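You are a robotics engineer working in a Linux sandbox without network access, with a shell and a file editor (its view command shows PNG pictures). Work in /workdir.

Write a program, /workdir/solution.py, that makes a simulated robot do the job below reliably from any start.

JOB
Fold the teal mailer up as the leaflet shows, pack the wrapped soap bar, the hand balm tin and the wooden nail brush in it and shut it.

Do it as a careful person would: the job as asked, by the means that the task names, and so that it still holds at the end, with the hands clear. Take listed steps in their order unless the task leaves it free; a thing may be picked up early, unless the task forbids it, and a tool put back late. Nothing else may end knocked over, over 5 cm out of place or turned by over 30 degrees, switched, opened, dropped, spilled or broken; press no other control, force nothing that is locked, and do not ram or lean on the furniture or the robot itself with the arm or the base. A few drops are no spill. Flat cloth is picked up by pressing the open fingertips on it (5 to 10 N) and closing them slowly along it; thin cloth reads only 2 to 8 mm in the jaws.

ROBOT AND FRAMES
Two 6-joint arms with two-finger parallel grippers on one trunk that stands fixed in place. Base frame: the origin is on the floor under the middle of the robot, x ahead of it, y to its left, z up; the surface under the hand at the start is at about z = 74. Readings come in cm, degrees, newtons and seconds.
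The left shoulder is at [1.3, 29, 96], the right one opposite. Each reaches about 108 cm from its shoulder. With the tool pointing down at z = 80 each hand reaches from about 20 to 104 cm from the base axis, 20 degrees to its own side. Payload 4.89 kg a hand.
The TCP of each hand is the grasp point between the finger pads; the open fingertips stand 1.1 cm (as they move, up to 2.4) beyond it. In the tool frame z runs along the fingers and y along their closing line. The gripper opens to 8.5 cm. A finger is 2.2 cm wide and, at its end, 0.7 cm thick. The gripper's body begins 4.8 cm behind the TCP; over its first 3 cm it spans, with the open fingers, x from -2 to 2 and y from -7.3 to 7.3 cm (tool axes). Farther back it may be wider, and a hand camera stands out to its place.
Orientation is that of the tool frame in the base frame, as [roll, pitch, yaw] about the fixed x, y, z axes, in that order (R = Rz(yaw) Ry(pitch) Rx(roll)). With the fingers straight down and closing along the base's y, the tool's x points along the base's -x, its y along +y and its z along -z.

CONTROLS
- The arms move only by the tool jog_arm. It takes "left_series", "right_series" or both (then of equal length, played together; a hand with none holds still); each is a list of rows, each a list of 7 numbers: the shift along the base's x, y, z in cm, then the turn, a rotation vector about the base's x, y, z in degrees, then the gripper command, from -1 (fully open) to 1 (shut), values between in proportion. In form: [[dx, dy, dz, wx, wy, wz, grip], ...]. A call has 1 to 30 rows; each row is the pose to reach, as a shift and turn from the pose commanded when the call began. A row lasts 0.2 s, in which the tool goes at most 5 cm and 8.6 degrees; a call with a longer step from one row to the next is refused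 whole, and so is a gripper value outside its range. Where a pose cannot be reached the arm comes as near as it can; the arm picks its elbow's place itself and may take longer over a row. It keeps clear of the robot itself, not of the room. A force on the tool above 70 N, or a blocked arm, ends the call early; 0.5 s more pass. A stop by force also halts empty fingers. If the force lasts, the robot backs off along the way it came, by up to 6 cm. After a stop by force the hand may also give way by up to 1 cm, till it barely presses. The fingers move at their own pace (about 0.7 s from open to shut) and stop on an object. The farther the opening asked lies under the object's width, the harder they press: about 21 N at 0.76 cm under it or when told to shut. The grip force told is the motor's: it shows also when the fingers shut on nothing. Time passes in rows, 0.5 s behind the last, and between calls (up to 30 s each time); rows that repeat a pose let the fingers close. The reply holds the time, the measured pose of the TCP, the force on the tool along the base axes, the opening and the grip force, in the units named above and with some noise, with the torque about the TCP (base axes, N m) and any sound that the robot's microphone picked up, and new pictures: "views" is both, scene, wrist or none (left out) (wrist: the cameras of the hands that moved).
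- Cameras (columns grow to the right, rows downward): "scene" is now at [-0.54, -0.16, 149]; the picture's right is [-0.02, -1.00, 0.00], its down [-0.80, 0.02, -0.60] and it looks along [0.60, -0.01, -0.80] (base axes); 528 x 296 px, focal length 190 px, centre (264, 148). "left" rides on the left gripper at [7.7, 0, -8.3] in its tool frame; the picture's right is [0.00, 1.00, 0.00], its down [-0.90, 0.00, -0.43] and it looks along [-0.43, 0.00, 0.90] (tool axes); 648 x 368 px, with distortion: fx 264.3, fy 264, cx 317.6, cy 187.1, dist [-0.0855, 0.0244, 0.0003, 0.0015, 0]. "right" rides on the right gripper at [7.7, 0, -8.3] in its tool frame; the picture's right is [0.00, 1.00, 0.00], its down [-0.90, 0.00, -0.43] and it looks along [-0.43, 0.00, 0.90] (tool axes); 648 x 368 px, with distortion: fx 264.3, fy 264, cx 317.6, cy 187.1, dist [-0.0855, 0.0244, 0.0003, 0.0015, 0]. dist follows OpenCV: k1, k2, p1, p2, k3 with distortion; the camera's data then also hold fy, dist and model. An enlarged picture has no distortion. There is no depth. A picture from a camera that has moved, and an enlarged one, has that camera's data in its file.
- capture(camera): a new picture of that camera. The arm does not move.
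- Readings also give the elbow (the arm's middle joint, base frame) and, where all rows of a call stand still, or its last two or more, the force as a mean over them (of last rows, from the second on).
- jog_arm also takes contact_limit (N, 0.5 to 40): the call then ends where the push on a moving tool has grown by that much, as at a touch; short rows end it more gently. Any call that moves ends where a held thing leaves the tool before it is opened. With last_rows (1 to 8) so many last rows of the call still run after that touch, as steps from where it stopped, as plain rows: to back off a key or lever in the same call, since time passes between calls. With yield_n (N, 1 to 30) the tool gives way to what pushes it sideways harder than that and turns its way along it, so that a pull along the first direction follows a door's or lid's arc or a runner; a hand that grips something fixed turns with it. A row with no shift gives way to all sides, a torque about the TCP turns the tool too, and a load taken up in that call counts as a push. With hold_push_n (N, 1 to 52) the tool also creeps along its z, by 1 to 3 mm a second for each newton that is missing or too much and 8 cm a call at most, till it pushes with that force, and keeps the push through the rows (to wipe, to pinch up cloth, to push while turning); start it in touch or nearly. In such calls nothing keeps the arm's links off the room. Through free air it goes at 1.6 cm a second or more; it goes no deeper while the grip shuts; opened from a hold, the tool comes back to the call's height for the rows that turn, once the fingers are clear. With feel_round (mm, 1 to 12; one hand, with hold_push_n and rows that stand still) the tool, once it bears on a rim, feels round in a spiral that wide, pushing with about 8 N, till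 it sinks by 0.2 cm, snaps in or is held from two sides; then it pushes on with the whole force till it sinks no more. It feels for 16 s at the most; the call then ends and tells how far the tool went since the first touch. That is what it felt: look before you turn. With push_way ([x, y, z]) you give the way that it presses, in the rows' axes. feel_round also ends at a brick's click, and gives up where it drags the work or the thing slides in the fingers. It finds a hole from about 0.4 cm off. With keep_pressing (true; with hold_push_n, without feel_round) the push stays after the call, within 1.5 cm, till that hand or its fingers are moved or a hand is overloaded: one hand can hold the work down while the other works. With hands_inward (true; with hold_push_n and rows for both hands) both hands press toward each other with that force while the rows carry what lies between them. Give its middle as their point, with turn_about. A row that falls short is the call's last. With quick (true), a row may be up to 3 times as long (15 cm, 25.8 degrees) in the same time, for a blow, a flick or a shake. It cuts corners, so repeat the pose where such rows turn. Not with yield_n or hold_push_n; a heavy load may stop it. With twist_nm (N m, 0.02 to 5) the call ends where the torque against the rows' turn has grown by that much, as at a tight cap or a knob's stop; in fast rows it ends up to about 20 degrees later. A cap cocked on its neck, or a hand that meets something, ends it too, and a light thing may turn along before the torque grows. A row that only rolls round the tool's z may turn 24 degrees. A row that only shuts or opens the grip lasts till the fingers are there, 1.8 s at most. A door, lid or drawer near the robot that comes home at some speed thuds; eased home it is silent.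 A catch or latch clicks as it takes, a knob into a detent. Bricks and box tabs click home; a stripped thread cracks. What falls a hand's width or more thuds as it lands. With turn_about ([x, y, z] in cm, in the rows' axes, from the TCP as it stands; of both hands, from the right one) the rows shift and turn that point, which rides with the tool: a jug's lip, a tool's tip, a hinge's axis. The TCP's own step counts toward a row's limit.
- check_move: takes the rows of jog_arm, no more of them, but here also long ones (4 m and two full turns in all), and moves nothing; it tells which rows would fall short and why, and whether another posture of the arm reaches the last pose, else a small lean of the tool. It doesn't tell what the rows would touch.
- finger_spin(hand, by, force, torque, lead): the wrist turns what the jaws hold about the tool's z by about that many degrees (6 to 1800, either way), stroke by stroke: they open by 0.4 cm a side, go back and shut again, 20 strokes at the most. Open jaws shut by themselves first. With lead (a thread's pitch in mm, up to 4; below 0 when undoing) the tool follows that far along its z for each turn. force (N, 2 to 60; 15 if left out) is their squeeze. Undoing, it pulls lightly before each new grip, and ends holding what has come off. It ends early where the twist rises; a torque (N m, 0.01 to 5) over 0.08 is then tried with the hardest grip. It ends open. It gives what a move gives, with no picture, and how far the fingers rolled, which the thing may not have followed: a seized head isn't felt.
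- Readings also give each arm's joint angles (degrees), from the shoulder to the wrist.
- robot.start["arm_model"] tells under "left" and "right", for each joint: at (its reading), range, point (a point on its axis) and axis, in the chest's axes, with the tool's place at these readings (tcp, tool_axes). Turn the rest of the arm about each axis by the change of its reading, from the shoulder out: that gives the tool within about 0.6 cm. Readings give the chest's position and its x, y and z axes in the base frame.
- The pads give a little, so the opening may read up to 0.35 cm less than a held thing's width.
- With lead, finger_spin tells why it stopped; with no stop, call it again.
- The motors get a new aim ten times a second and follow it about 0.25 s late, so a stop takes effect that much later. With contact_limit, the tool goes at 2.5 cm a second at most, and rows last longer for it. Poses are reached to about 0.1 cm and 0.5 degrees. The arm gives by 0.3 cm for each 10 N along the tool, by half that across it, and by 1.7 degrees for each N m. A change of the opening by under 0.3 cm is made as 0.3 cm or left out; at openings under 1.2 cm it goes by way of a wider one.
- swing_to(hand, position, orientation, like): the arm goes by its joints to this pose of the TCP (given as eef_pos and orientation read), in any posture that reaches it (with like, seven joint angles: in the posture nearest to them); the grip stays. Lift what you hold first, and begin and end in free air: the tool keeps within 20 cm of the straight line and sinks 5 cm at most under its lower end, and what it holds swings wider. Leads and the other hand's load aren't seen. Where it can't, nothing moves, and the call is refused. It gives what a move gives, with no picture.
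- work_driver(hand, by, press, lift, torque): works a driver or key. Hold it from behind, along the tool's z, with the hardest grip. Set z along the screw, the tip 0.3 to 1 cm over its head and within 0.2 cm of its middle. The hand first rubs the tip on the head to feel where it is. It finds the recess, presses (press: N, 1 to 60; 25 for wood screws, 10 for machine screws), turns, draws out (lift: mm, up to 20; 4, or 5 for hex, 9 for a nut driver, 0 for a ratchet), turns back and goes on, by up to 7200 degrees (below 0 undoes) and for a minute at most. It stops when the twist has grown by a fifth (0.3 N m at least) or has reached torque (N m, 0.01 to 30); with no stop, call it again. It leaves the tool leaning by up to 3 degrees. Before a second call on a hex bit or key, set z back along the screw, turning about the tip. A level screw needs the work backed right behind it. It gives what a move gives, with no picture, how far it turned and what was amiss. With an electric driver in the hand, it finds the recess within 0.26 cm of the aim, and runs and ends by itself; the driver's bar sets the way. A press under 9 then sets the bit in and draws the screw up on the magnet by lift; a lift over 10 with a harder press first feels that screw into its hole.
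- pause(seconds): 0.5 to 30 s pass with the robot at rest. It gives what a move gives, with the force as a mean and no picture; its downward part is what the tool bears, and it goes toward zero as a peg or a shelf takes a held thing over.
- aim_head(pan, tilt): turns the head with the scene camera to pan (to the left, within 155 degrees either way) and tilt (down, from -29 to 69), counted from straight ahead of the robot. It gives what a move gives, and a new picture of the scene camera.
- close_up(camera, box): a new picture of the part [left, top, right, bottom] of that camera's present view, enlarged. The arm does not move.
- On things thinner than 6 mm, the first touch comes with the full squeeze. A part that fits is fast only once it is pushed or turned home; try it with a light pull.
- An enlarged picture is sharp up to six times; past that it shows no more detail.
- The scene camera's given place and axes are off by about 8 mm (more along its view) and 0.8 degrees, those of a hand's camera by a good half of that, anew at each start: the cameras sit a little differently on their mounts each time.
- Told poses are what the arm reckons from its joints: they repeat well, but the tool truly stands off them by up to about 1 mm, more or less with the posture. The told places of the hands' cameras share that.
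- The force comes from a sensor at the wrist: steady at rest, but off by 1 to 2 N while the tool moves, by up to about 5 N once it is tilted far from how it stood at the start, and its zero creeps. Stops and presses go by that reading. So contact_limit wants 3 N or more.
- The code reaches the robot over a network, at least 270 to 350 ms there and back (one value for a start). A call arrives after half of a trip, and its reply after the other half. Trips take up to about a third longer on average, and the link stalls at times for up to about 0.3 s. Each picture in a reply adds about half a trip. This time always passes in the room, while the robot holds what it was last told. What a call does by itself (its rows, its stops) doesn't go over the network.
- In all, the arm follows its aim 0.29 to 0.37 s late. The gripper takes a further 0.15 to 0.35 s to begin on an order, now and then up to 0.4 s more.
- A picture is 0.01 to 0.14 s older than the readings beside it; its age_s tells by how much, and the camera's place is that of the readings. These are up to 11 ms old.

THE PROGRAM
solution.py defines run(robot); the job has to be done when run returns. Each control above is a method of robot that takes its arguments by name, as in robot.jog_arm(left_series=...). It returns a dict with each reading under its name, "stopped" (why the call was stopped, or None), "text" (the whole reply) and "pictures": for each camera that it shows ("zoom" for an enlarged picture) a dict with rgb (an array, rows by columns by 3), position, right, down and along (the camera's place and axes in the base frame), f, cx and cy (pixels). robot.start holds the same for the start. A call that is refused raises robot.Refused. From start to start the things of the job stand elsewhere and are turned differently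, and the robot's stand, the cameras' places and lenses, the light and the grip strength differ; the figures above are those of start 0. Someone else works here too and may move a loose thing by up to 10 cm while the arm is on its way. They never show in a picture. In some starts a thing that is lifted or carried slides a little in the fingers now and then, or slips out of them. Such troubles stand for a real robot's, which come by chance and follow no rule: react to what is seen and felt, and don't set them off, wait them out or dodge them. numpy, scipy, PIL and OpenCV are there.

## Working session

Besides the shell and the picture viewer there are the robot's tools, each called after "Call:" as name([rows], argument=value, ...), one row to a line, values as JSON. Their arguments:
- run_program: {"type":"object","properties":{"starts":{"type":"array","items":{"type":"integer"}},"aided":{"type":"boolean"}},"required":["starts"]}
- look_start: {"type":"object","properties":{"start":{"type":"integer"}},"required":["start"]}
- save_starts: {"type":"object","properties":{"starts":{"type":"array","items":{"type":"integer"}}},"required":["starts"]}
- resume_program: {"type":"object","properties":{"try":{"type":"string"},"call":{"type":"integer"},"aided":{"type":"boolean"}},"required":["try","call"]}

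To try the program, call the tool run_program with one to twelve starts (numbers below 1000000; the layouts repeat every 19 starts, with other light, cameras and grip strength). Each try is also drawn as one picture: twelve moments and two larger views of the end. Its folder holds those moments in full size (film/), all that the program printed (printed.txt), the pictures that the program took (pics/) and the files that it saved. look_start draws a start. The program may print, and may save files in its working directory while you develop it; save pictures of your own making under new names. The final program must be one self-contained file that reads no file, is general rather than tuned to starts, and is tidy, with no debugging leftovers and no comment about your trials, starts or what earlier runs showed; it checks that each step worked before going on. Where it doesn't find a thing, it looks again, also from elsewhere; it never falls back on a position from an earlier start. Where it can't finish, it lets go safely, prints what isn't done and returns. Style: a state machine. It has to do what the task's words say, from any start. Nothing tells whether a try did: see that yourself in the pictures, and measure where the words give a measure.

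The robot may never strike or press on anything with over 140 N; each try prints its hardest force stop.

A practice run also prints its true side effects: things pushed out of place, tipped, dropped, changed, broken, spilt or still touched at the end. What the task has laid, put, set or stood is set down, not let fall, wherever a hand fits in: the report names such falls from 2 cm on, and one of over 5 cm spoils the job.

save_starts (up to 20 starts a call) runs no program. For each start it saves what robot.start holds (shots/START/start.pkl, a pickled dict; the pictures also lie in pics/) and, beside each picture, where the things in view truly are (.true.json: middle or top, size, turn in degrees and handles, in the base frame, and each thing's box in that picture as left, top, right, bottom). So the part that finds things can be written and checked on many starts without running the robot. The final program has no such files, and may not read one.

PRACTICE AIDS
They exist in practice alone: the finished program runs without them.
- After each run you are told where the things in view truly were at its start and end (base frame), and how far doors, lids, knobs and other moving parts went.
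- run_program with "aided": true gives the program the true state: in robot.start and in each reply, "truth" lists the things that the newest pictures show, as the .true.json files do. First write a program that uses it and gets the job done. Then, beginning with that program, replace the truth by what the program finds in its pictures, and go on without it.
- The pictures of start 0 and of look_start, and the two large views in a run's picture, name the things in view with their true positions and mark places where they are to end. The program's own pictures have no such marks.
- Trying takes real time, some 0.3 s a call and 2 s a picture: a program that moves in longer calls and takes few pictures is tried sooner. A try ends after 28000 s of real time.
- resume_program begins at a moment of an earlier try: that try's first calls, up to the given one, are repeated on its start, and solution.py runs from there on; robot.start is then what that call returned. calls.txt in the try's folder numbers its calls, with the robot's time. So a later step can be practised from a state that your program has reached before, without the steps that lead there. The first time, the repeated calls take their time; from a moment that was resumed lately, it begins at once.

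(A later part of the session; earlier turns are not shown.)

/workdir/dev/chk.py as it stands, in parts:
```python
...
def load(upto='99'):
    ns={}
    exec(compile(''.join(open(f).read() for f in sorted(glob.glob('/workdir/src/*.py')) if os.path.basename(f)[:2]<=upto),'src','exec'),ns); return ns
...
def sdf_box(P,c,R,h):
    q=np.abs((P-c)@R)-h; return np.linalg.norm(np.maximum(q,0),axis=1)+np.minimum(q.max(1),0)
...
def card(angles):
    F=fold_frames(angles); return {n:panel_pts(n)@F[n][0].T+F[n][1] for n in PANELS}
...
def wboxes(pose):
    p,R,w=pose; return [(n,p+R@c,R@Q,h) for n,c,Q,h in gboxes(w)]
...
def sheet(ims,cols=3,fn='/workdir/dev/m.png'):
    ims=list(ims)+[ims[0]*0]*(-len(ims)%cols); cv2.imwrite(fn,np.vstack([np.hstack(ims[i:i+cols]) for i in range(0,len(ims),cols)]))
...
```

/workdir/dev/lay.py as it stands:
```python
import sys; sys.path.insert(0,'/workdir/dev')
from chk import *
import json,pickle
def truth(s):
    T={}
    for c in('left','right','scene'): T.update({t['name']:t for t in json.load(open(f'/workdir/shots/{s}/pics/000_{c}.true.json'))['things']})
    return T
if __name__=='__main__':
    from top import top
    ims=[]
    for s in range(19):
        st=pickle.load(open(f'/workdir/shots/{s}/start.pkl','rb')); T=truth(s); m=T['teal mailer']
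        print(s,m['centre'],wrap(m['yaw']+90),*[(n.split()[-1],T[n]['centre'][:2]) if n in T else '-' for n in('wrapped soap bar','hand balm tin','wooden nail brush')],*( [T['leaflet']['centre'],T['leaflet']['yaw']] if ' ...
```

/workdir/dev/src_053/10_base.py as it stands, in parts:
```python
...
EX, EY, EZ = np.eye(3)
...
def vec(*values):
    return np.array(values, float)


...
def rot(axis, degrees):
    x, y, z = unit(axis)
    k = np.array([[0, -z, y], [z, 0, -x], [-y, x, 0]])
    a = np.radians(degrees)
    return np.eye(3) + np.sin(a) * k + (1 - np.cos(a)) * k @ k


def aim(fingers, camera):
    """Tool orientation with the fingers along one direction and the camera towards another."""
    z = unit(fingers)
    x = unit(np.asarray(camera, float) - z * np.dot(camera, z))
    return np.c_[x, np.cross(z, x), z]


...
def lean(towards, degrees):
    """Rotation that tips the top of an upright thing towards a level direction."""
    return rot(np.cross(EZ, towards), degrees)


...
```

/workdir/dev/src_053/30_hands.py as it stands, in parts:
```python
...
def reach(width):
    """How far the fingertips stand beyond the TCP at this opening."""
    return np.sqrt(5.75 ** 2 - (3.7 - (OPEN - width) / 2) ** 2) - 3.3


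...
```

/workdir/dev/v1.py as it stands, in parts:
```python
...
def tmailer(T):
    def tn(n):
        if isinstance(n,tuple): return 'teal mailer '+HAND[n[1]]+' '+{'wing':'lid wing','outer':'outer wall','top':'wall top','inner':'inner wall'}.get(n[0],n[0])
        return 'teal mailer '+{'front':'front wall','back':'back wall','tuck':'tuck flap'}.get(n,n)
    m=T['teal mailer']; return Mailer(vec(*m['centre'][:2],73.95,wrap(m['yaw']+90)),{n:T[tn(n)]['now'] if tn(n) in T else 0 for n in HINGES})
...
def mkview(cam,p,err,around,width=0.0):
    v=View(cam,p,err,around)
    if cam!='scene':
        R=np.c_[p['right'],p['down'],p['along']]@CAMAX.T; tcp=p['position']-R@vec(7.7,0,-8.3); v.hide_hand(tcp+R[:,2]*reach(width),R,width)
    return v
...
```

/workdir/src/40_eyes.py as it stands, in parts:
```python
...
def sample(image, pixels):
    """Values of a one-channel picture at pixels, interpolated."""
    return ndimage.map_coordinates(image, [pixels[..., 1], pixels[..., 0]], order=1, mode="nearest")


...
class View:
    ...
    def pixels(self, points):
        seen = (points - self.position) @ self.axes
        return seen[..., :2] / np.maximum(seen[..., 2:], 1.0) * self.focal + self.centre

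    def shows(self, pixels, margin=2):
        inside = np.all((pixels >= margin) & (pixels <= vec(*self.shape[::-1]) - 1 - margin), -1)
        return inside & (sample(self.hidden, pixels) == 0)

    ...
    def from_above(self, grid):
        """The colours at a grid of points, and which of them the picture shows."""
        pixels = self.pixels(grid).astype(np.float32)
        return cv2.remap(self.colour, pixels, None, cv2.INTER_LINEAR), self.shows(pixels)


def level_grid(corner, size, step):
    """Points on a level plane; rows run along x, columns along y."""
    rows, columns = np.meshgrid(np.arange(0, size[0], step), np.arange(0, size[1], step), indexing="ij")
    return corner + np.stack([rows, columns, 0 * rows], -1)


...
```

View /workdir/dev/m.png

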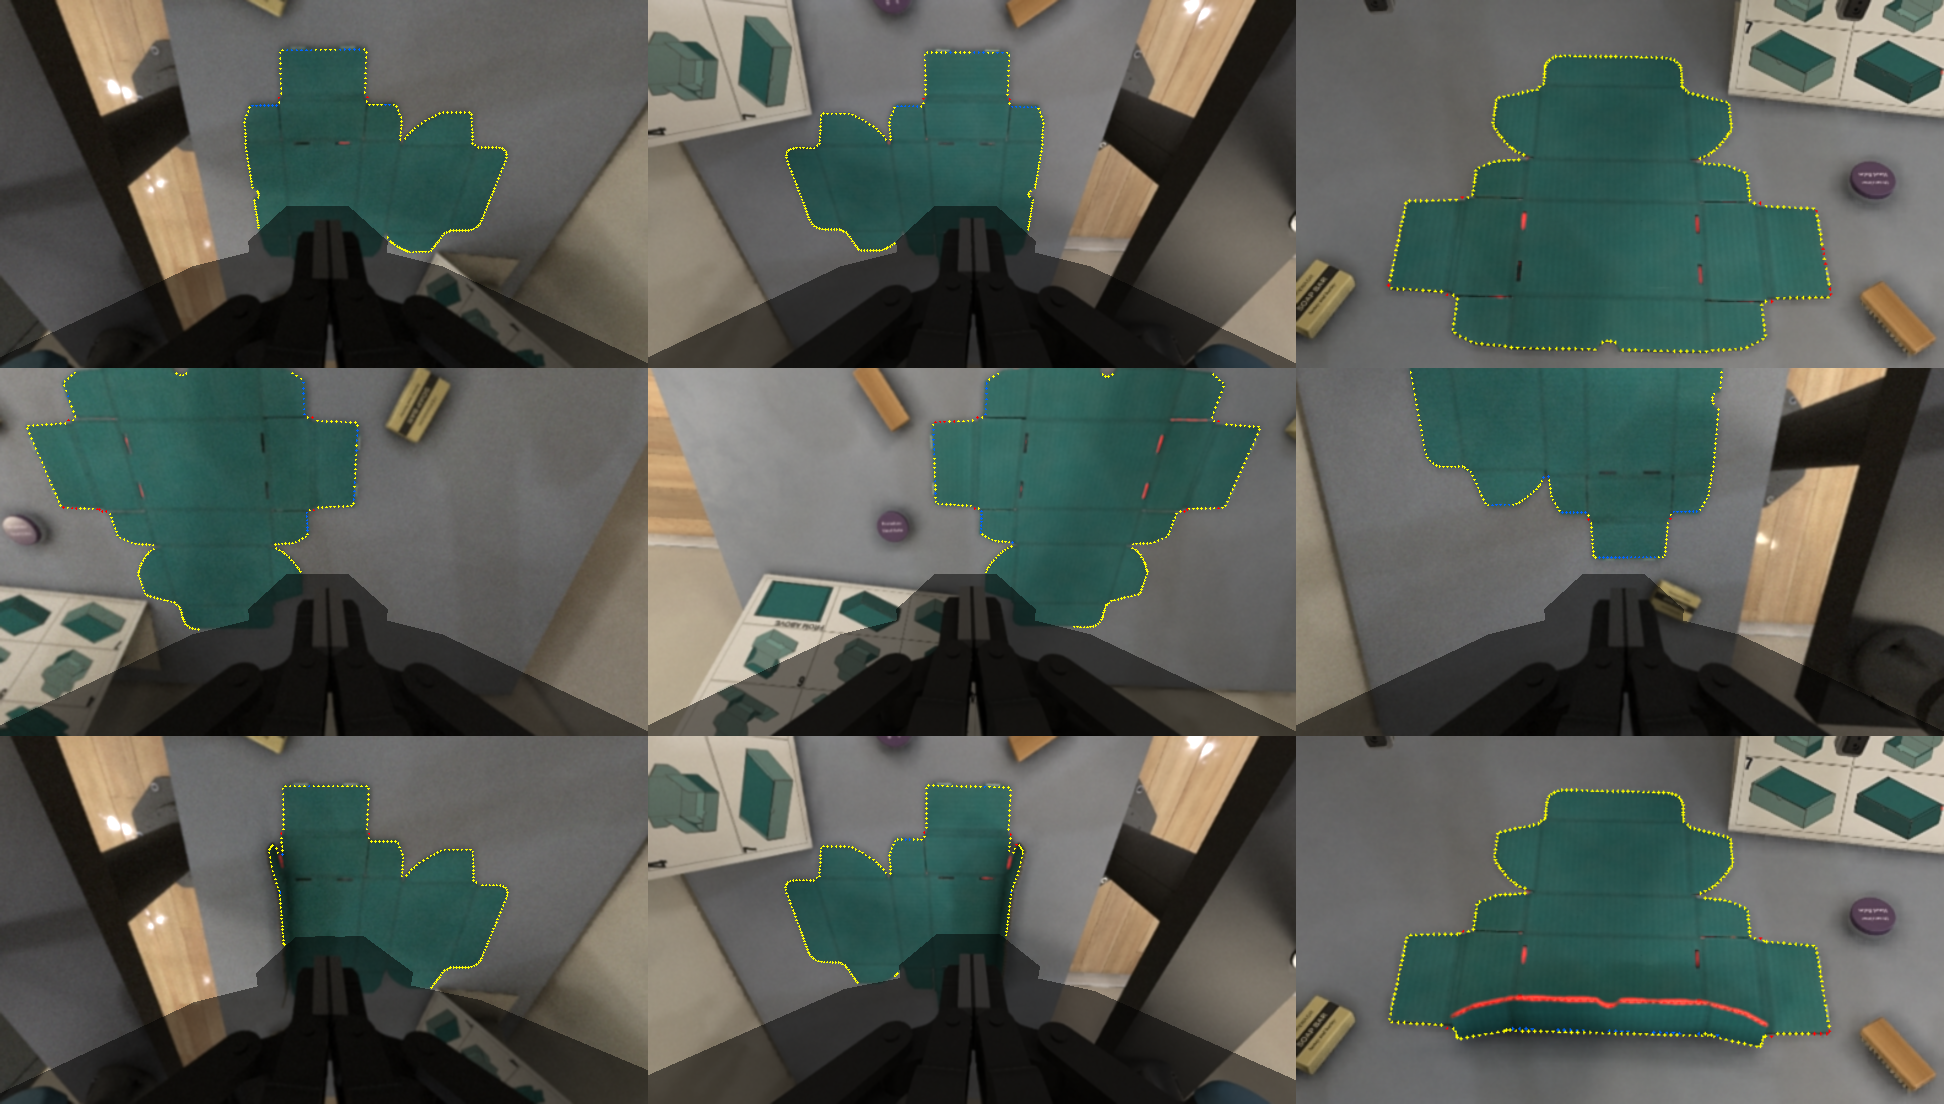

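```bash
cd /workdir; cat dev/top.py | head -40; cd dev; python3 lay.py; python3 - <<'E'
import pickle,json
st=pickle.load(open('/workdir/shots/0/start.pkl','rb'))
print(st['arm_model']['left']['range'],st['arm_model']['right']['range'])
for t in json.load(open('/workdir/shots/0/pics/000_scene.true.json'))['things']:
    if 'mailer ' not in t['name']: print(t)
E
```

```text
import pickle,numpy as np,cv2
from PIL import Image,ImageDraw
def top(p,z=74.1,res=2.6):
    xs=np.arange(125,15,-1/res); ys=np.arange(90,-90,-1/res)
    X,Y=np.meshgrid(xs,ys,indexing='ij'); d=np.stack([X,Y,X*0+z],-1)-p['position']
    zz=d@p['along']; u=p['cx']+p['f']*(d@p['right'])/zz; v=p['cy']+p['f']*(d@p['down'])/zz
    return cv2.remap(p['rgb'],(u-.5).astype('f'),(v-.5).astype('f'),cv2.INTER_CUBIC)
ims=[]
for s in range(19):
    p=pickle.load(open(f'/workdir/shots/{s}/start.pkl','rb'))['pictures']['scene']
    im=Image.fromarray(top(p)).point(lambda v:255*(v/255)**0.7); d=ImageDraw.Draw(im); d.text((3,3),str(s),fill='yellow')
    for x in range(20,121,20):
        for y in range(-80,81,20): d.ellipse([(90-y)*2.6-1,(125-x)*2.6-1,(90-y)*2.6+1,(125-x)*2.6+1],fill='red' if (x,y)!=(60,0) else 'yellow')
    ims.append(np.array(im))
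ims.append(np.zeros_like(ims[0]))
Image.fromarray(np.vstack([np.hstack(ims[i*4:i*4+4]) for i in range(5)])).save('/workdir/dev/sheet.png')
0 [56.9, -6.1, 74.1] 21.0 ('bar', [51.0, 24.8]) ('tin', [54.0, -41.2]) ('brush', [66.0, -42.3]) [-1.1, 52.8] 189.6 [-0. -0. 96.] [ 64.   7. 101.] [ 58. -36. 104.]
1 [66.3, 5.7, 74.1] -7.0 ('bar', [52.6, 26.2]) ('tin', [55.0, -26.4]) ('brush', [70.8, -27.6]) [6.6, 51.6] 196.3 [-0. -0. 96.] [59. 23. 99.] [ 61. -24. 104.]
2 [68.5, 2.0, 74.1] 60.0 ('bar', [65.8, 32.8]) ('tin', [55.6, -24.7]) ('brush', [75.5, -34.4]) [4.9, 50.2] 186.5 [ 0. -0. 96.] [ 62.  23. 102.] [ 61. -33.  99.]
3 [45.2, -0.2, 74.1] -5.0 ('bar', [50.9, 33.3]) ('tin', [45.3, -30.7]) ('brush', [56.4, -33.4]) [87.3, -34.0, 87.3] -90.0 [-4.0, 56.4] 182.9 [ 0.  0. 96.] [ 54.  15. 108.] [ 63. -43. 104.]
4 [60.4, 9.9, 74.1] -26.0 ('bar', [73.0, 40.6]) ('tin', [58.2, -31.1]) ('brush', [66.4, -17.9]) [4.2, 49.7] 208.0 [ 0.  0. 96.] [ 66.  31. 102.] [ 59. -25. 100.]
5 [66.6, -5.9, 74.1] -111.0 ('bar', [52.0, 28.8]) ('tin', [52.1, -40.1]) ('brush', [42.4, -31.2]) [88.9, -45.8, 87.3] -100.0 [1.3, 53.7] 212.5 [-0. -0. 96.] [ 54.  14. 107.] [ 61. -44. 105.]
6 [66.9, 13.7, 74.1] 13.0 ('bar', [47.6, 39.0]) ('tin', [70.2, -31.5]) ('brush', [55.1, -15.2]) [8.1, 51.1] 235.2 [-0.  0. 96.] [56. 31. 99.] [ 64. -19. 105.]
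7 [65.2, 9.8, 74.1] 125.0 ('bar', [58.4, 45.3]) ('tin', [62.4, -18.7]) ('brush', [78.4, -14.5]) [4.7, 48.6] 230.5 [ 0. -0. 96.] [ 51.  31. 102.] [ 55. -11. 104.]
8 [68.9, 13.9, 74.1] -60.0 ('bar', [61.9, 46.9]) ('tin', [70.8, -24.3]) ('brush', [53.2, -24.5]) [13.8, 51.8] 221.6 [ 0. -0. 96.] [ 62.  31. 106.] [ 53. -19. 107.]
9 [49.0, -7.1, 74.1] 11.0 ('bar', [70.5, 19.6]) ('tin', [45.6, -38.1]) ('brush', [60.0, -41.2]) [-11.3, 54.1] 243.0 [ 0. -0. 96.] [ 55.  13. 102.] [ 58. -38.  98.]
10 [47.4, -5.9, 74.1] 12.0 ('bar', [49.8, 30.2]) ('tin', [41.9, -35.5]) ('brush', [66.3, -32.0]) [0.8, 56.4] 183.8 [ 0.  0. 96.] [ 65.  19. 104.] [ 52. -41.  98.]
11 [77.6, 29.4, 74.1] -76.0 ('bar', [66.5, 52.9]) ('tin', [61.7, -15.9]) ('brush', [80.3, -13.4]) [10.4, 46.9] 177.7 [ 0. -0. 96.] [ 62.  41. 107.] [ 55. -10.  98.]
12 [53.2, 3.0, 74.1] 3.0 ('bar', [43.5, 34.6]) ('tin', [64.5, -27.9]) ('brush', [45.6, -28.2]) [87.0, -32.5, 87.3] -94.0 [4.4, 54.0] 224.8 [ 0.  0. 96.] [ 59.  28. 100.] [ 59. -35. 102.]
13 [56.0, -1.5, 74.1] 19.0 ('bar', [63.8, 40.4]) ('tin', [49.2, -31.7]) ('brush', [77.4, -23.3]) [97.0, -29.0, 87.3] -83.0 [-0.4, 50.2] 236.7 [-0.  0. 96.] [63. 28. 97.] [ 71. -36. 102.]
14 [65.4, 15.0, 74.1] 51.0 ('bar', [51.9, 44.7]) ('tin', [45.5, -28.2]) ('brush', [80.6, -10.2]) [2.0, 50.2] 242.6 [ 0. -0. 96.] [ 58.  28. 100.] [ 60. -20.  98.]
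15 [56.6, 2.7, 74.1] -28.0 ('bar', [48.6, 29.3]) ('tin', [52.1, -25.2]) ('brush', [61.1, -35.6]) [0.0, 53.6] 243.0 [-0.  0. 96.] [ 58.  15. 103.] [ 52. -22. 104.]
16 [57.2, 12.9, 74.1] 14.0 ('bar', [77.4, 37.4]) ('tin', [52.3, -13.1]) ('brush', [77.2, -24.8]) [6.5, 49.7] 179.1 [ 0. -0. 96.] [ 56.  33. 105.] [ 53. -19. 106.]
17 [52.1, 3.0, 74.1] -59.0 ('bar', [45.9, 39.8]) ('tin', [49.9, -34.5]) ('brush', [62.9, -41.7]) [90.4, -40.9, 87.3] -84.0 [6.0, 55.4] 209.1 [ 0. -0. 96.] [ 58.  15. 105.] [ 59. -34. 105.]
18 [47.8, -2.9, 74.1] -22.0 ('bar', [46.4, 27.7]) ('tin', [44.4, -33.0]) ('brush', [58.8, -38.2]) [83.5, -41.7, 87.3] -74.0 [3.4, 58.4] 197.7 [ 0. -0. 96.] [64.  9. 99.] [ 59. -47. 107.]
[[-170.0, 170.0], [-95.0, 112.0], [0.0, 0.0], [2.0, 164.0], [-66.0, 273.0], [-170.0, 170.0], [-175.0, 175.0]] [[-170.0, 170.0], [-95.0, 112.0], [0.0, 0.0], [2.0, 164.0], [-66.0, 273.0], [-170.0, 170.0], [-175.0, 175.0]]
{'name': 'teal mailer', 'centre': [56.9, -6.1, 74.1], 'size': [21.6, 13.3, 0.3], 'yaw': -69.0, 'tilt': 0, 'foot_top_z': [74.0, 74.3], 'box': [248, 131, 299, 165]}
{'name': 'wrapped soap bar', 'centre': [51.0, 24.8, 75.0], 'size': [7.8, 5.0, 2.0], 'yaw': 14.0, 'tilt': 0, 'foot_top_z': [74.0, 76.0], 'box': [202, 149, 215, 167]}
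{'name': 'hand balm tin', 'centre': [54.0, -41.2, 74.9], 'size': [5.3, 5.3, 1.9], 'yaw': 106.0, 'tilt': 0, 'foot_top_z': [74.0, 75.9], 'box': [339, 143, 352, 154]}
{'name': 'wooden nail brush', 'centre': [66.0, -42.3, 75.0], 'size': [8.4, 3.2, 2.0], 'yaw': -74.0, 'tilt': 0, 'foot_top_z': [74.0, 76.0], 'box': [332, 125, 349, 135]}
```

```bash
cd /workdir; python3 - <<'E'
import cv2,numpy as np
ims=[cv2.imread(f'shots/{s}/pics/000_scene.png') for s in (0,1,2,5,7,8,11,14,17,18,4,13)]
ims=[(255*(i/255.)**.8).astype(np.uint8) for i in ims]
cv2.imwrite('dev/m.png',np.vstack([np.hstack(ims[i:i+3]) for i in range(0,12,3)]))
E
```

```text
(no output)
```

View /workdir/dev/m.png

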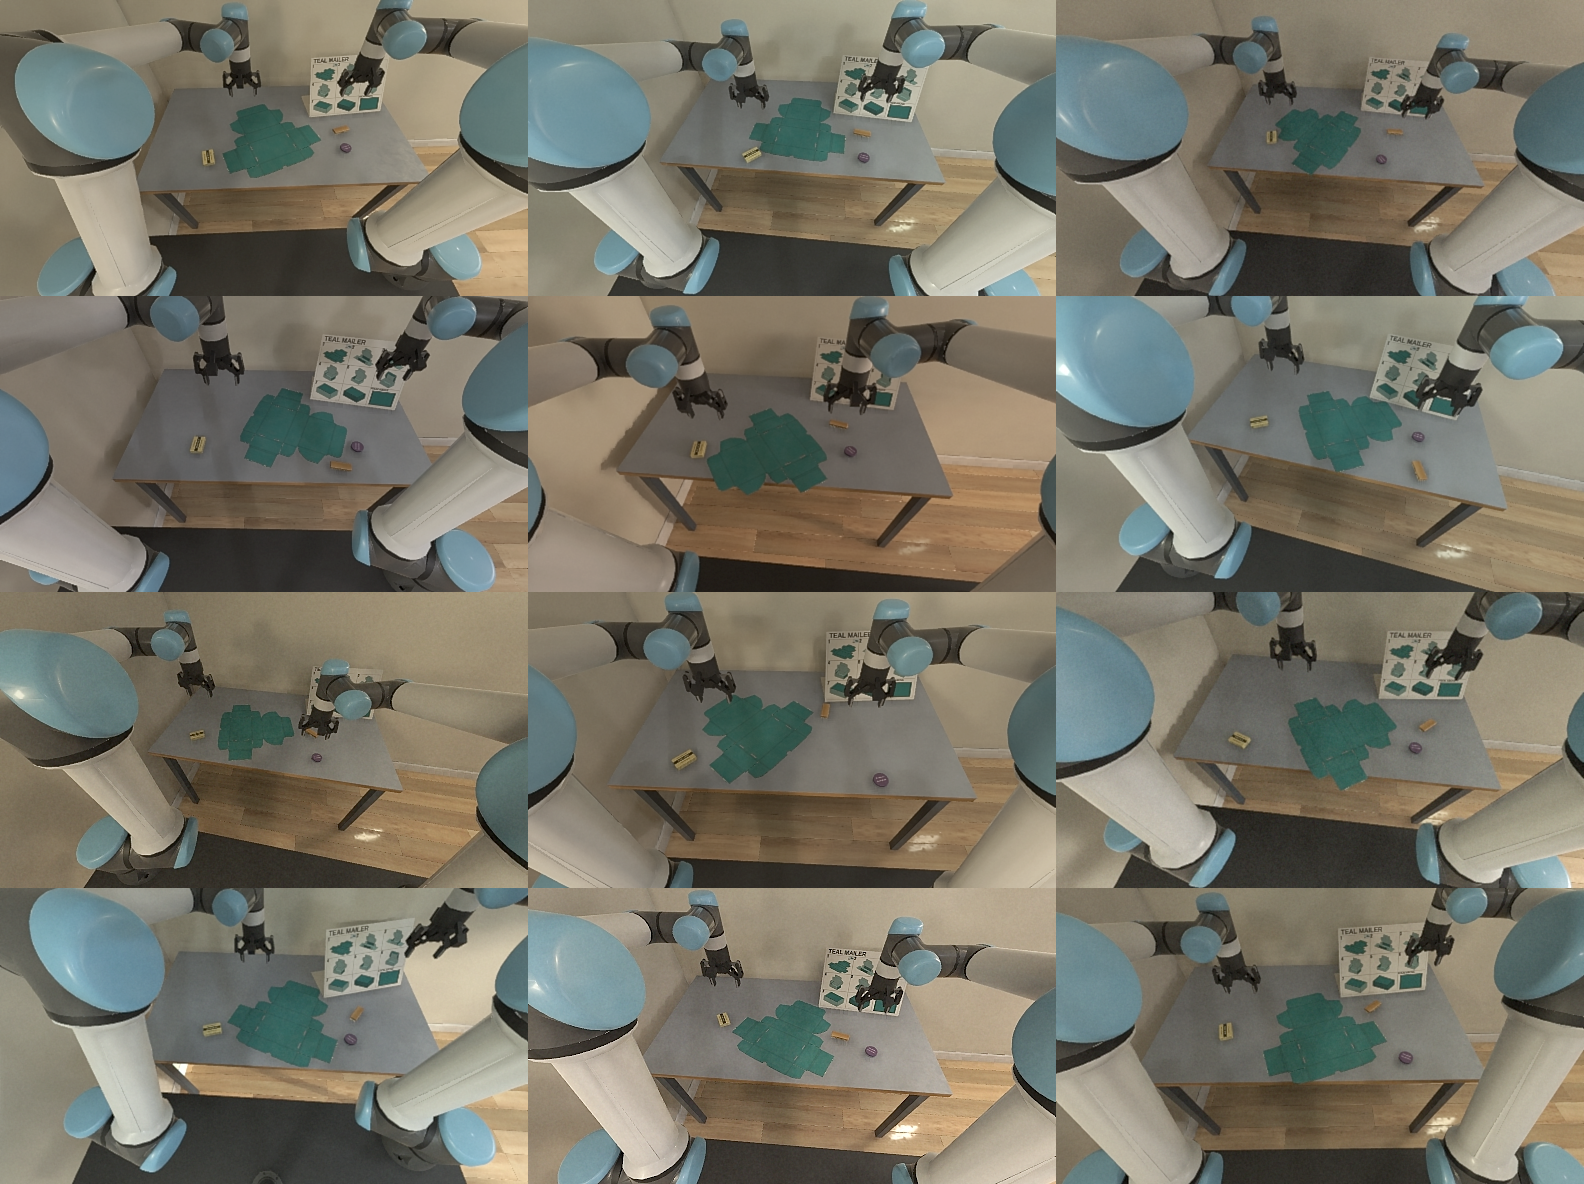

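```bash
cd /workdir/dev; cat > t5.py <<'E'
from chk import *
an={'front':89,'back':89,'lid':3,'tuck':72}
for s in(1,-1): an.update({('outer',s):92,('top',s):88,('inner',s):90,('front ear',s):90,('back ear',s):90,('wing',s):101})
C=card(an); C={k:v for k,v in C.items() if k!='base' and not(isinstance(k,tuple) and 'ear' in k[0])}
names=np.array([str(k) for k,v in C.items() for _ in v]); P=np.vstack(list(C.values()))
def cl(tip,R,w):
    best=(9,)
    for n,c,Q,h in wboxes((np.array(tip)-R[:,2]*reach(w),R,w)):
        d=sdf_box(P,c,Q,h); i=d.argmin()
        if d[i]-.155<best[0]: best=(round(d[i]-.155,2),n,names[i])
    return best
def ev(X,Y,yaw,fw,sw,w,Xe):
    R=lean(-EX,fw)@lean(EY,sw)@rot(EZ,yaw)@UP
    out=[cl((X,Y,.6),R,w+1.0)]
    for k in(.33,.66,1): out.append(cl((X+(Xe-X)*k,Y,.6+7.6*k),R,w+1.0))
    return min(out)
UP=aim(-EZ,-EX)
import itertools
for name,w,Ys,yaws in(('soap alongY',5.0,[4.6],[90,-90]),('soap alongX',5.0,[4.2,5.2],[0]),('tin',5.3,[5.2],[0,30,60,90,120,150,-30,-60,-90]),('brush',3.2,[1.3,4.5,6],[0])):
  for Y in Ys:
    for yaw in yaws:
        r=[]
        for X,fw,sw,dx in itertools.product((-1,0,1),(8,14,20),(0,-8,-16),(0,-1)):
            r.append((ev(X,Y,yaw,fw,sw,w,X+dx),X,fw,sw,dx))
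        r.sort(reverse=True); print(name,Y,yaw,r[0],r[1][0][0],r[1][1:])
E
time python3 t5.py
```

```text
soap alongY 4.6 90 ((np.float64(-0.58), 'follower', np.str_('front')), 0, 20, 0, 0) -0.61 (-1, 20, 0, 0)
soap alongY 4.6 -90 ((np.float64(-0.58), 'follower', np.str_('front')), 0, 20, 0, 0) -0.61 (-1, 20, 0, 0)
soap alongX 4.2 0 ((np.float64(0.59), 'body', np.str_('front')), -1, 20, -16, -1) 0.23 (-1, 20, -8, -1)
soap alongX 5.2 0 ((np.float64(0.1), 'follower', np.str_("('inner', 1)")), -1, 20, -16, -1) -0.12 (0, 20, -16, -1)
tin 5.2 0 ((np.float64(-0.05), 'follower', np.str_("('top', 1)")), -1, 20, -16, -1) -0.12 (0, 20, -16, -1)
tin 5.2 30 ((np.float64(-0.18), 'xbox', np.str_('tuck')), 0, 20, -16, -1) -0.37 (-1, 14, -16, -1)
tin 5.2 60 ((np.float64(-0.62), 'base', np.str_('tuck')), 1, 14, -8, -1) -0.68 (1, 20, -8, 0)
tin 5.2 90 ((np.float64(-0.65), 'coupler', np.str_('front')), 0, 14, 0, 0) -0.65 (0, 14, 0, -1)
tin 5.2 120 ((np.float64(-0.7), 'coupler', np.str_('front')), -1, 14, -16, -1) -0.72 (1, 20, -16, -1)
tin 5.2 150 ((np.float64(-1.42), 'cam', np.str_('tuck')), 1, 20, 0, -1) -1.42 (0, 20, 0, 0)
tin 5.2 -30 ((np.float64(-0.18), 'coupler', np.str_('front')), 0, 20, -16, -1) -0.39 (-1, 14, -16, -1)
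tin 5.2 -60 ((np.float64(-0.65), 'xbox', np.str_('tuck')), 1, 14, 0, -1) -0.69 (0, 20, -8, 0)
tin 5.2 -90 ((np.float64(-0.65), 'coupler', np.str_('front')), 0, 14, 0, 0) -0.65 (0, 14, 0, -1)
brush 1.3 0 ((np.float64(0.82), 'xbox', np.str_('tuck')), -1, 20, 0, -1) 0.82 (-1, 20, -8, -1)
brush 4.5 0 ((np.float64(0.82), 'xbox', np.str_('tuck')), -1, 20, -16, -1) 0.64 (-1, 20, -8, -1)
brush 6 0 ((np.float64(0.16), 'follower', np.str_("('top', 1)")), -1, 20, -16, -1) -0.12 (0, 20, -16, -1)
real	0m29.077s
user	0m27.858s
sys	0m0.174s
```

```bash
cd /workdir/dev
cat > t6.py <<'E'
import pickle,numpy as np,cv2
ims=[]
for s in (0,3,5,9,10,18,13,15,11):
    p=pickle.load(open(f'/workdir/shots/{s}/start.pkl','rb'))['pictures']['scene']
    im=cv2.resize((255*(p['rgb'][...,::-1]/255.)**.75).astype(np.uint8),None,fx=3,fy=3,interpolation=cv2.INTER_CUBIC)
    def px(P):
        d=np.array(P,float)-p['position']; z=d@p['along']; return int(3*(p['cx']+p['f']*(d@p['right'])/z)),int(3*(p['cy']+p['f']*(d@p['down'])/z))
    for y in (50,60,70,80,90):
        cv2.line(im,px((40,y,0)),px((70,y,0)),(0,0,255),1); cv2.putText(im,str(y),px((40,y,0)),0,.45,(0,0,255))
    for y in (50,60,70,80):
        cv2.line(im,px((60,y,74)),px((90,y,74)),(0,255,255),1); cv2.putText(im,str(y),px((90,y,74)),0,.45,(0,255,255))
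    im=im[200:800,250:850].copy(); cv2.putText(im,str(s),(5,20),0,.7,(0,255,0)); ims.append(im[::1,::1])
cv2.imwrite('m.png',cv2.resize(np.vstack([np.hstack(ims[i:i+3]) for i in (0,3,6)]),None,fx=.75,fy=.75,interpolation=cv2.INTER_AREA))
E
python3 t6.py
```

```text
(no output)
```

View /workdir/dev/m.png

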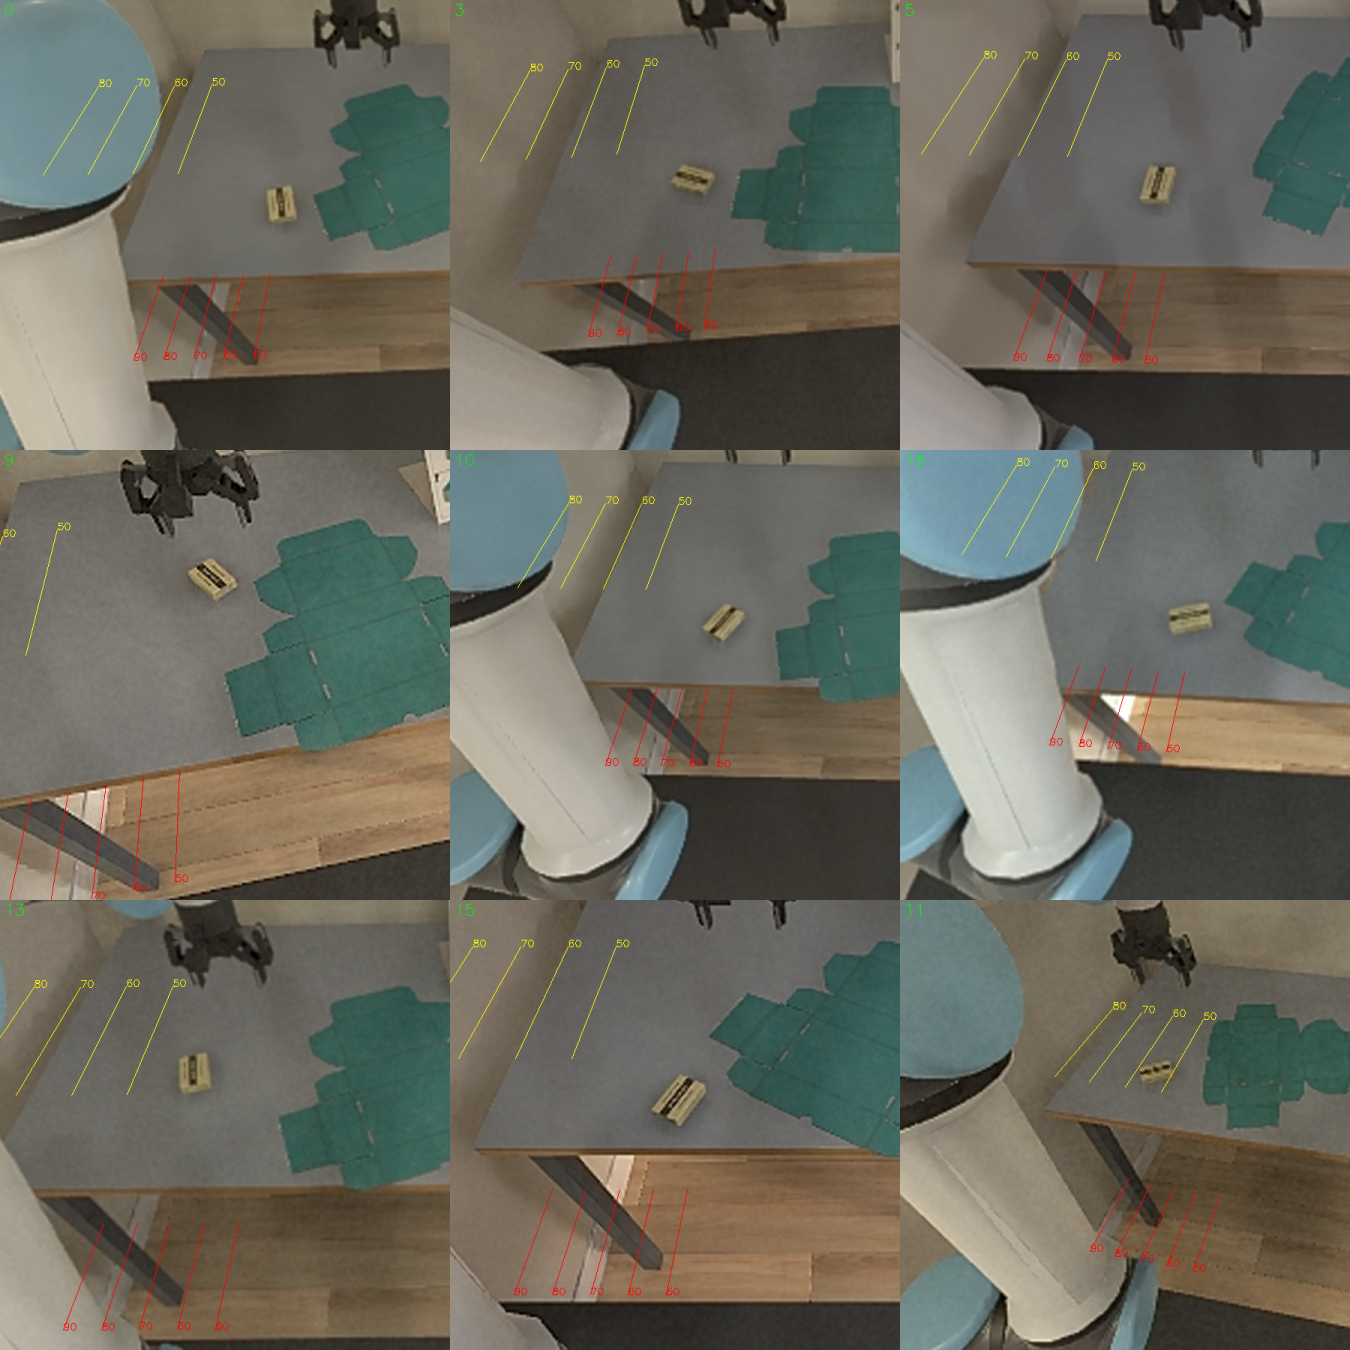

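```bash
cd /workdir/dev; cat > t7.py <<'E'
from v1 import *
rows={}
for s in range(19):
    st=pickle.load(open(f'/workdir/shots/{s}/start.pkl','rb')); T=truth(s); m=tmailer(T)
    for c in('scene','left','right'):
        v=mkview(c,st['pictures'][c],np.zeros(6),m.place[:3],8.53)
        for n in('wrapped soap bar','hand balm tin','wooden nail brush','leaflet'):
            if n not in T: continue
            t=T[n]; g=np.mgrid[-.35:.36:.05,-.35:.36:.05,:1].reshape(3,-1).T*t['size']
            if n=='leaflet': continue
            P=g@rot(EZ,t['yaw']).T+[*t['centre'][:2],75.9]; px=v.pixels(P)
            if not v.shows(px).all(): continue
            C=np.stack([sample(v.colour[...,k],px) for k in range(3)],-1); C=C[C[:,1]>=np.median(C[:,1])] if 'soap' in n else C
            L=np.log(np.median(C,0)); rows.setdefault((n,c=='scene'),[]).append((L[0]-L[1],L[0]-L[2],(L[0]-L[1])/(L[0]-L[2]+1e-3),np.exp(L[1])))
for k,r in rows.items(): print(k,len(r),*np.percentile(r,[0,10,50,90,100],axis=0).T)
ims=[]
for s in (0,2,5,7,11,14,17,13):
    st=pickle.load(open(f'/workdir/shots/{s}/start.pkl','rb')); m=tmailer(truth(s))
    v=mkview('scene',st['pictures']['scene'],np.zeros(6),m.place[:3]); c,sh=v.from_above(level_grid(vec(20,-85,74),(110,170),.5)); L=np.log(c+.01)[::-1,::-1]
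    ims+= [cv2.applyColorMap(np.clip(128+a*128,0,255).astype(np.uint8),cv2.COLORMAP_JET) for a in ((L[...,0]-L[...,2])/.4,L[...,1]/.8)]
sheet(ims,4)
E
python3 t7.py
```

```text
('wrapped soap bar', True) 19 [0.08 0.1  0.11 0.13 0.13] [0.37 0.39 0.46 0.51 0.54] [0.2  0.22 0.24 0.26 0.27] [1.06 1.08 1.16 1.24 1.35]
('hand balm tin', True) 19 [0.01 0.15 0.19 0.22 0.22] [-0.    0.02  0.04  0.05  0.07] [-6.28  2.92  4.84  8.24 11.78] [0.61 0.63 0.73 0.85 1.11]
('wooden nail brush', True) 19 [0.06 0.15 0.26 0.3  0.32] [0.14 0.37 0.67 0.77 0.8 ] [0.32 0.37 0.39 0.44 0.46] [0.79 0.91 1.03 1.06 1.1 ]
('hand balm tin', False) 14 [0.26 0.26 0.28 0.29 0.3 ] [-0.04 -0.01  0.01  0.03  0.04] [-31.42 -23.25  11.34  30.71  37.49] [0.48 0.5  0.54 0.58 0.62]
('wooden nail brush', False) 15 [0.3  0.3  0.31 0.33 0.34] [0.82 0.82 0.85 0.89 0.92] [0.35 0.36 0.37 0.37 0.38] [0.78 0.85 0.92 1.02 1.05]
('wrapped soap bar', False) 15 [0.1  0.11 0.12 0.13 0.13] [0.51 0.53 0.56 0.57 0.6 ] [0.2  0.2  0.21 0.23 0.23] [1.07 1.18 1.27 1.34 1.42]
```

View /workdir/dev/m.png

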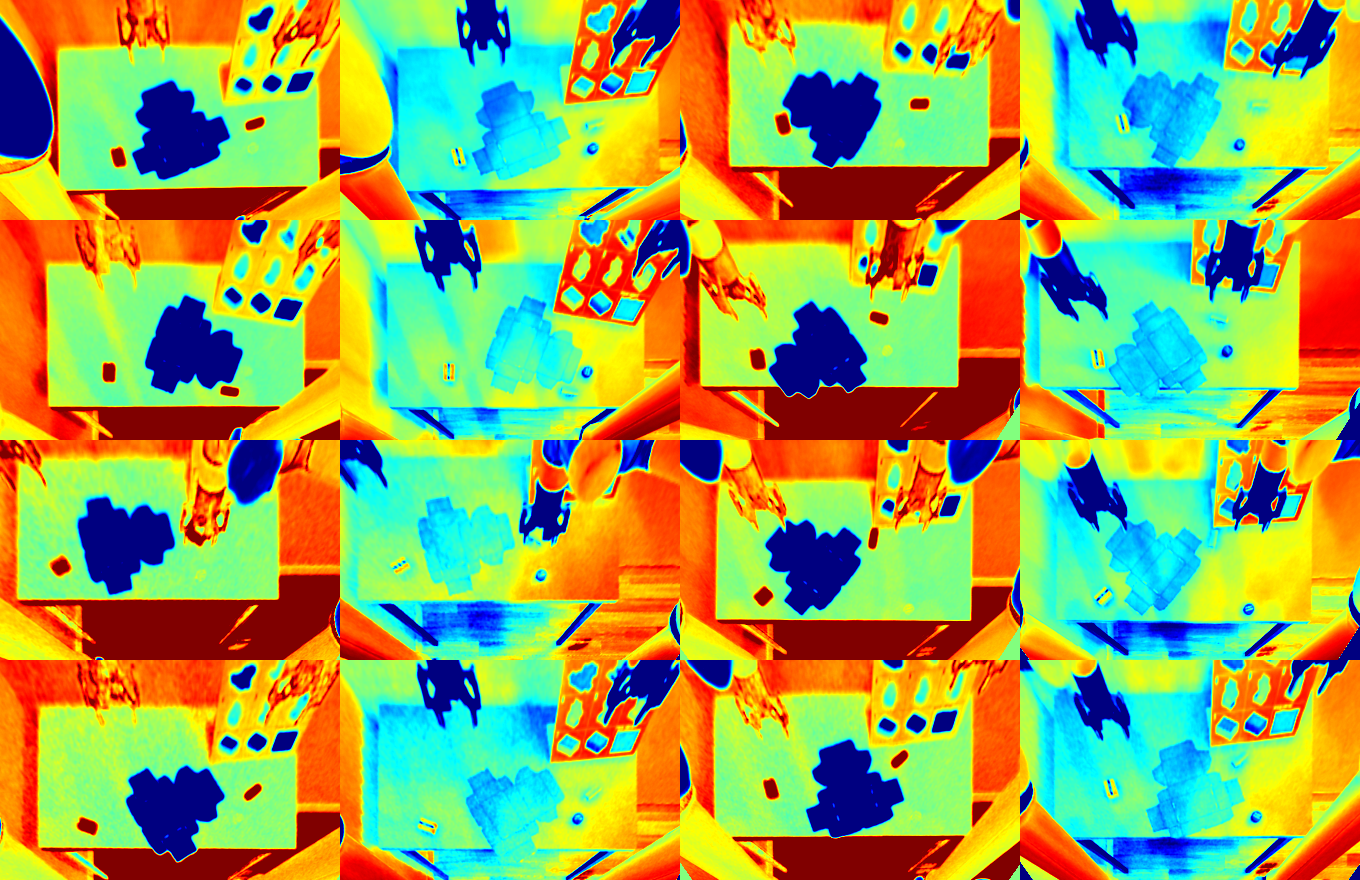

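```bash
cd /workdir; grep -h -i -B1 -A2 "click" runs/04[789]*/printed.txt | head -40; tail -22 runs/053_start12/printed.txt; cat runs/054_start12/printed.txt | tail -16; ls runs/054_start12 runs/054_start12/pics | head -30
```

```text
       fearL=90 wingL=23 outerL=90 topL=79 innerL=101 fearR=72 bearR=69 [53.5, 3.0, 74.1] -88.0 0
      # 37 heard: click, click
[39 t=263] pressed L [-0.1 10.4  6.9] F[-5. -0. 28.] w0.0 R [ -6.  -27.1  20. ] F[-0.  0.  0.] w0.0
       front=88 back=88 lid=-1 fearL=90 bearL=90 wingL=23 outerL=90 topL=94 innerL=85 [53.6, 3.0, 74.1] -88.0 0
--
[57 t=304] wall       topL=73 innerL=106 [53.5, 2.8, 74.1] -88.0 0
      # 59 heard: click, click
[61 t=312] pressed L(0.0 10.4 6.9) F(-5 0 27) w0.0       front=86 back=86 topL=94 innerL=86 [53.5, 2.8, 74.2] -88.0 0
[65 t=318] home       fearR=82 bearR=82 [53.5, 2.8, 74.1] -88.0 0
--
[22 t=359] wall       bearL=90 [53.6, 2.9, 74.1] -88.0 0
      # 24 heard: click, click
[26 t=367] pressed R(0.0 -10.4 6.9) F(-4 1 27) w0.0       front=89 back=89 topR=94 innerR=86 [53.6, 2.9, 74.2] -88.0 0
[30 t=373] home        [53.6, 2.8, 74.1] -89.0 0
[2 t=434]  R(48.2 -24.2 93.9) F(-1 -0 -0) w0.0       bearL=90 wingL=97 outerL=90 topL=93 innerL=86 bearR=90 wingR=102 outerR=90 topR=94 innerR=85 [53.6, 2.8, 74.1] -89.0 0
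      hold -0.31179056078849765 [-2.65 -2.24 21.73]
[11 t=465] kink       tuck=34 [53.6, 2.9, 74.1] -89.0 0
      hold -0.2572942331027148 [-3.22 -2.49 21.79]
[20 t=492] tuck       tuck=67 [53.7, 3.0, 74.1] -89.0 0
      hold -0.29519248761512795 [-3.27 -2.8  22.11]
[26 t=504] astride L(0.0 2.0 15.5) F(-0 1 6) w3.9 R(-3.5 -11.5 6.2) F(-3 -3 30) w0.0       front=89 back=91 lid=27 tuck=111 [53.7, 3.0, 74.1] -89.0 0
      # 27 STOP stopped in row 3 (left hand): the held thing left the tool; 
[31 t=510] above rim L(-3.2 2.0 11.0) F(-4 -0 7) w3.7 R(-3.5 -11.5 6.2) F(-3 -4 30) w0.0       lid=58 tuck=115 [53.7, 3.0, 74.1] -89.0 0
[35 t=514] entered L(-4.3 2.0 8.5) F(-2 0 6) w4.1 R(-3.4 -11.5 6.2) F(-2 -4 30) w0.0       lid=72 tuck=106 [53.7, 3.0, 74.1] -89.0 0
[39 t=519] down L(-5.8 2.0 7.0) F(-0 0 3) w5.5 R(-3.4 -11.5 6.2) F(-2 -3 30) w0.0       lid=88 tuck=92 [53.7, 3.0, 74.1] -89.0 0
[43 t=524] pressed L(-5.6 2.0 6.4) F(0 1 7) w5.5 R(-3.4 -11.5 6.2) F(-2 -4 30) w0.0       lid=91 tuck=89 fearL=90 [53.7, 3.0, 74.1] -89.0 0
[49 t=534] shut        [53.7, 3.1, 74.1] -89.0 0
[53 t=541] later        [53.7, 3.1, 74.1] -89.0 0
[4 t=4] flat L(-0.0 19.0 33.0) F(0 0 -0) w0.0 R(-0.0 -19.0 32.9) F(0 -0 0) w0.0        [53.2, 3.0, 74.1] -87.0 0
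[8 t=9] flat90 L(2.0 19.0 33.0) F(-0 -0 0) w0.0 R(2.0 -19.0 33.0) F(0 0 1) w0.0        [53.2, 3.0, 74.1] -87.0 0
[12 t=14] flat180 L(2.0 17.0 33.0) F(0 0 -0) w0.0 R(2.0 -17.0 33.0) F(-0 -0 -1) w0.0        [53.2, 3.0, 74.1] -87.0 0
      hold -0.18957019545980547 [-7.03 -5.92 25.77]
      edge felt at [ 0.16 -0.05  0.06] [-7.73  0.72  2.94] [-7.52 -6.45 34.7 ]
[22 t=41] 135 L(-3.8 0.0 3.3) F(-6 -0 5) w6.6 R(2.7 -0.0 0.6) F(-1 -6 35) w0.0       front=132 [53.7, 3.0, 74.1] -87.0 0
[25 t=45] 142 L(-2.7 -0.0 3.5) F(-8 -1 5) w6.6 R(2.7 -0.0 0.6) F(-1 -6 34) w0.0       front=139 fearL=-8 fearR=-8 [53.7, 3.0, 74.1] -87.0 0
[28 t=49] 149 L(-1.6 -0.0 3.8) F(-12 -1 8) w6.6 R(2.8 -0.0 0.6) F(1 -7 35) w0.0       front=144 fearL=-19 fearR=-19 [53.7, 3.0, 74.1] -87.0 0
[31 t=53] 156 L(-1.3 -0.0 3.5) F(-13 -1 13) w6.7 R(2.8 -0.0 0.6) F(2 -7 35) w0.0       front=148 fearL=-32 fearR=-32 [53.7, 3.0, 74.1] -87.0 0
      # 32 STOP stopped in row 3 (left hand): the held thing left the tool; 
[39 t=69] front L(-0.0 19.1 33.1) F(0 0 -0) w0.0 R(-0.0 -18.9 33.0) F(0 -1 0) w0.0       front=87 fearL=-14 fearR=-14 [53.4, 3.0, 74.2] -87.0 0
runs/054_start12:
calls.txt
film
film.png
obs_004_flat.pkl
obs_008_flat90.pkl
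obs_012_flat180.pkl
obs_039_front.pkl
pics
printed.txt
solution.py

runs/054_start12/pics:
000_left.json
000_left.png
000_right.json
000_right.png
000_scene.json
000_scene.png
002_left.json
002_left.png
003_right.json
003_right.png
004_zoom.json
004_zoom.png
007_left.json
007_left.png
008_right.json
008_right.png
009_zoom.json
```

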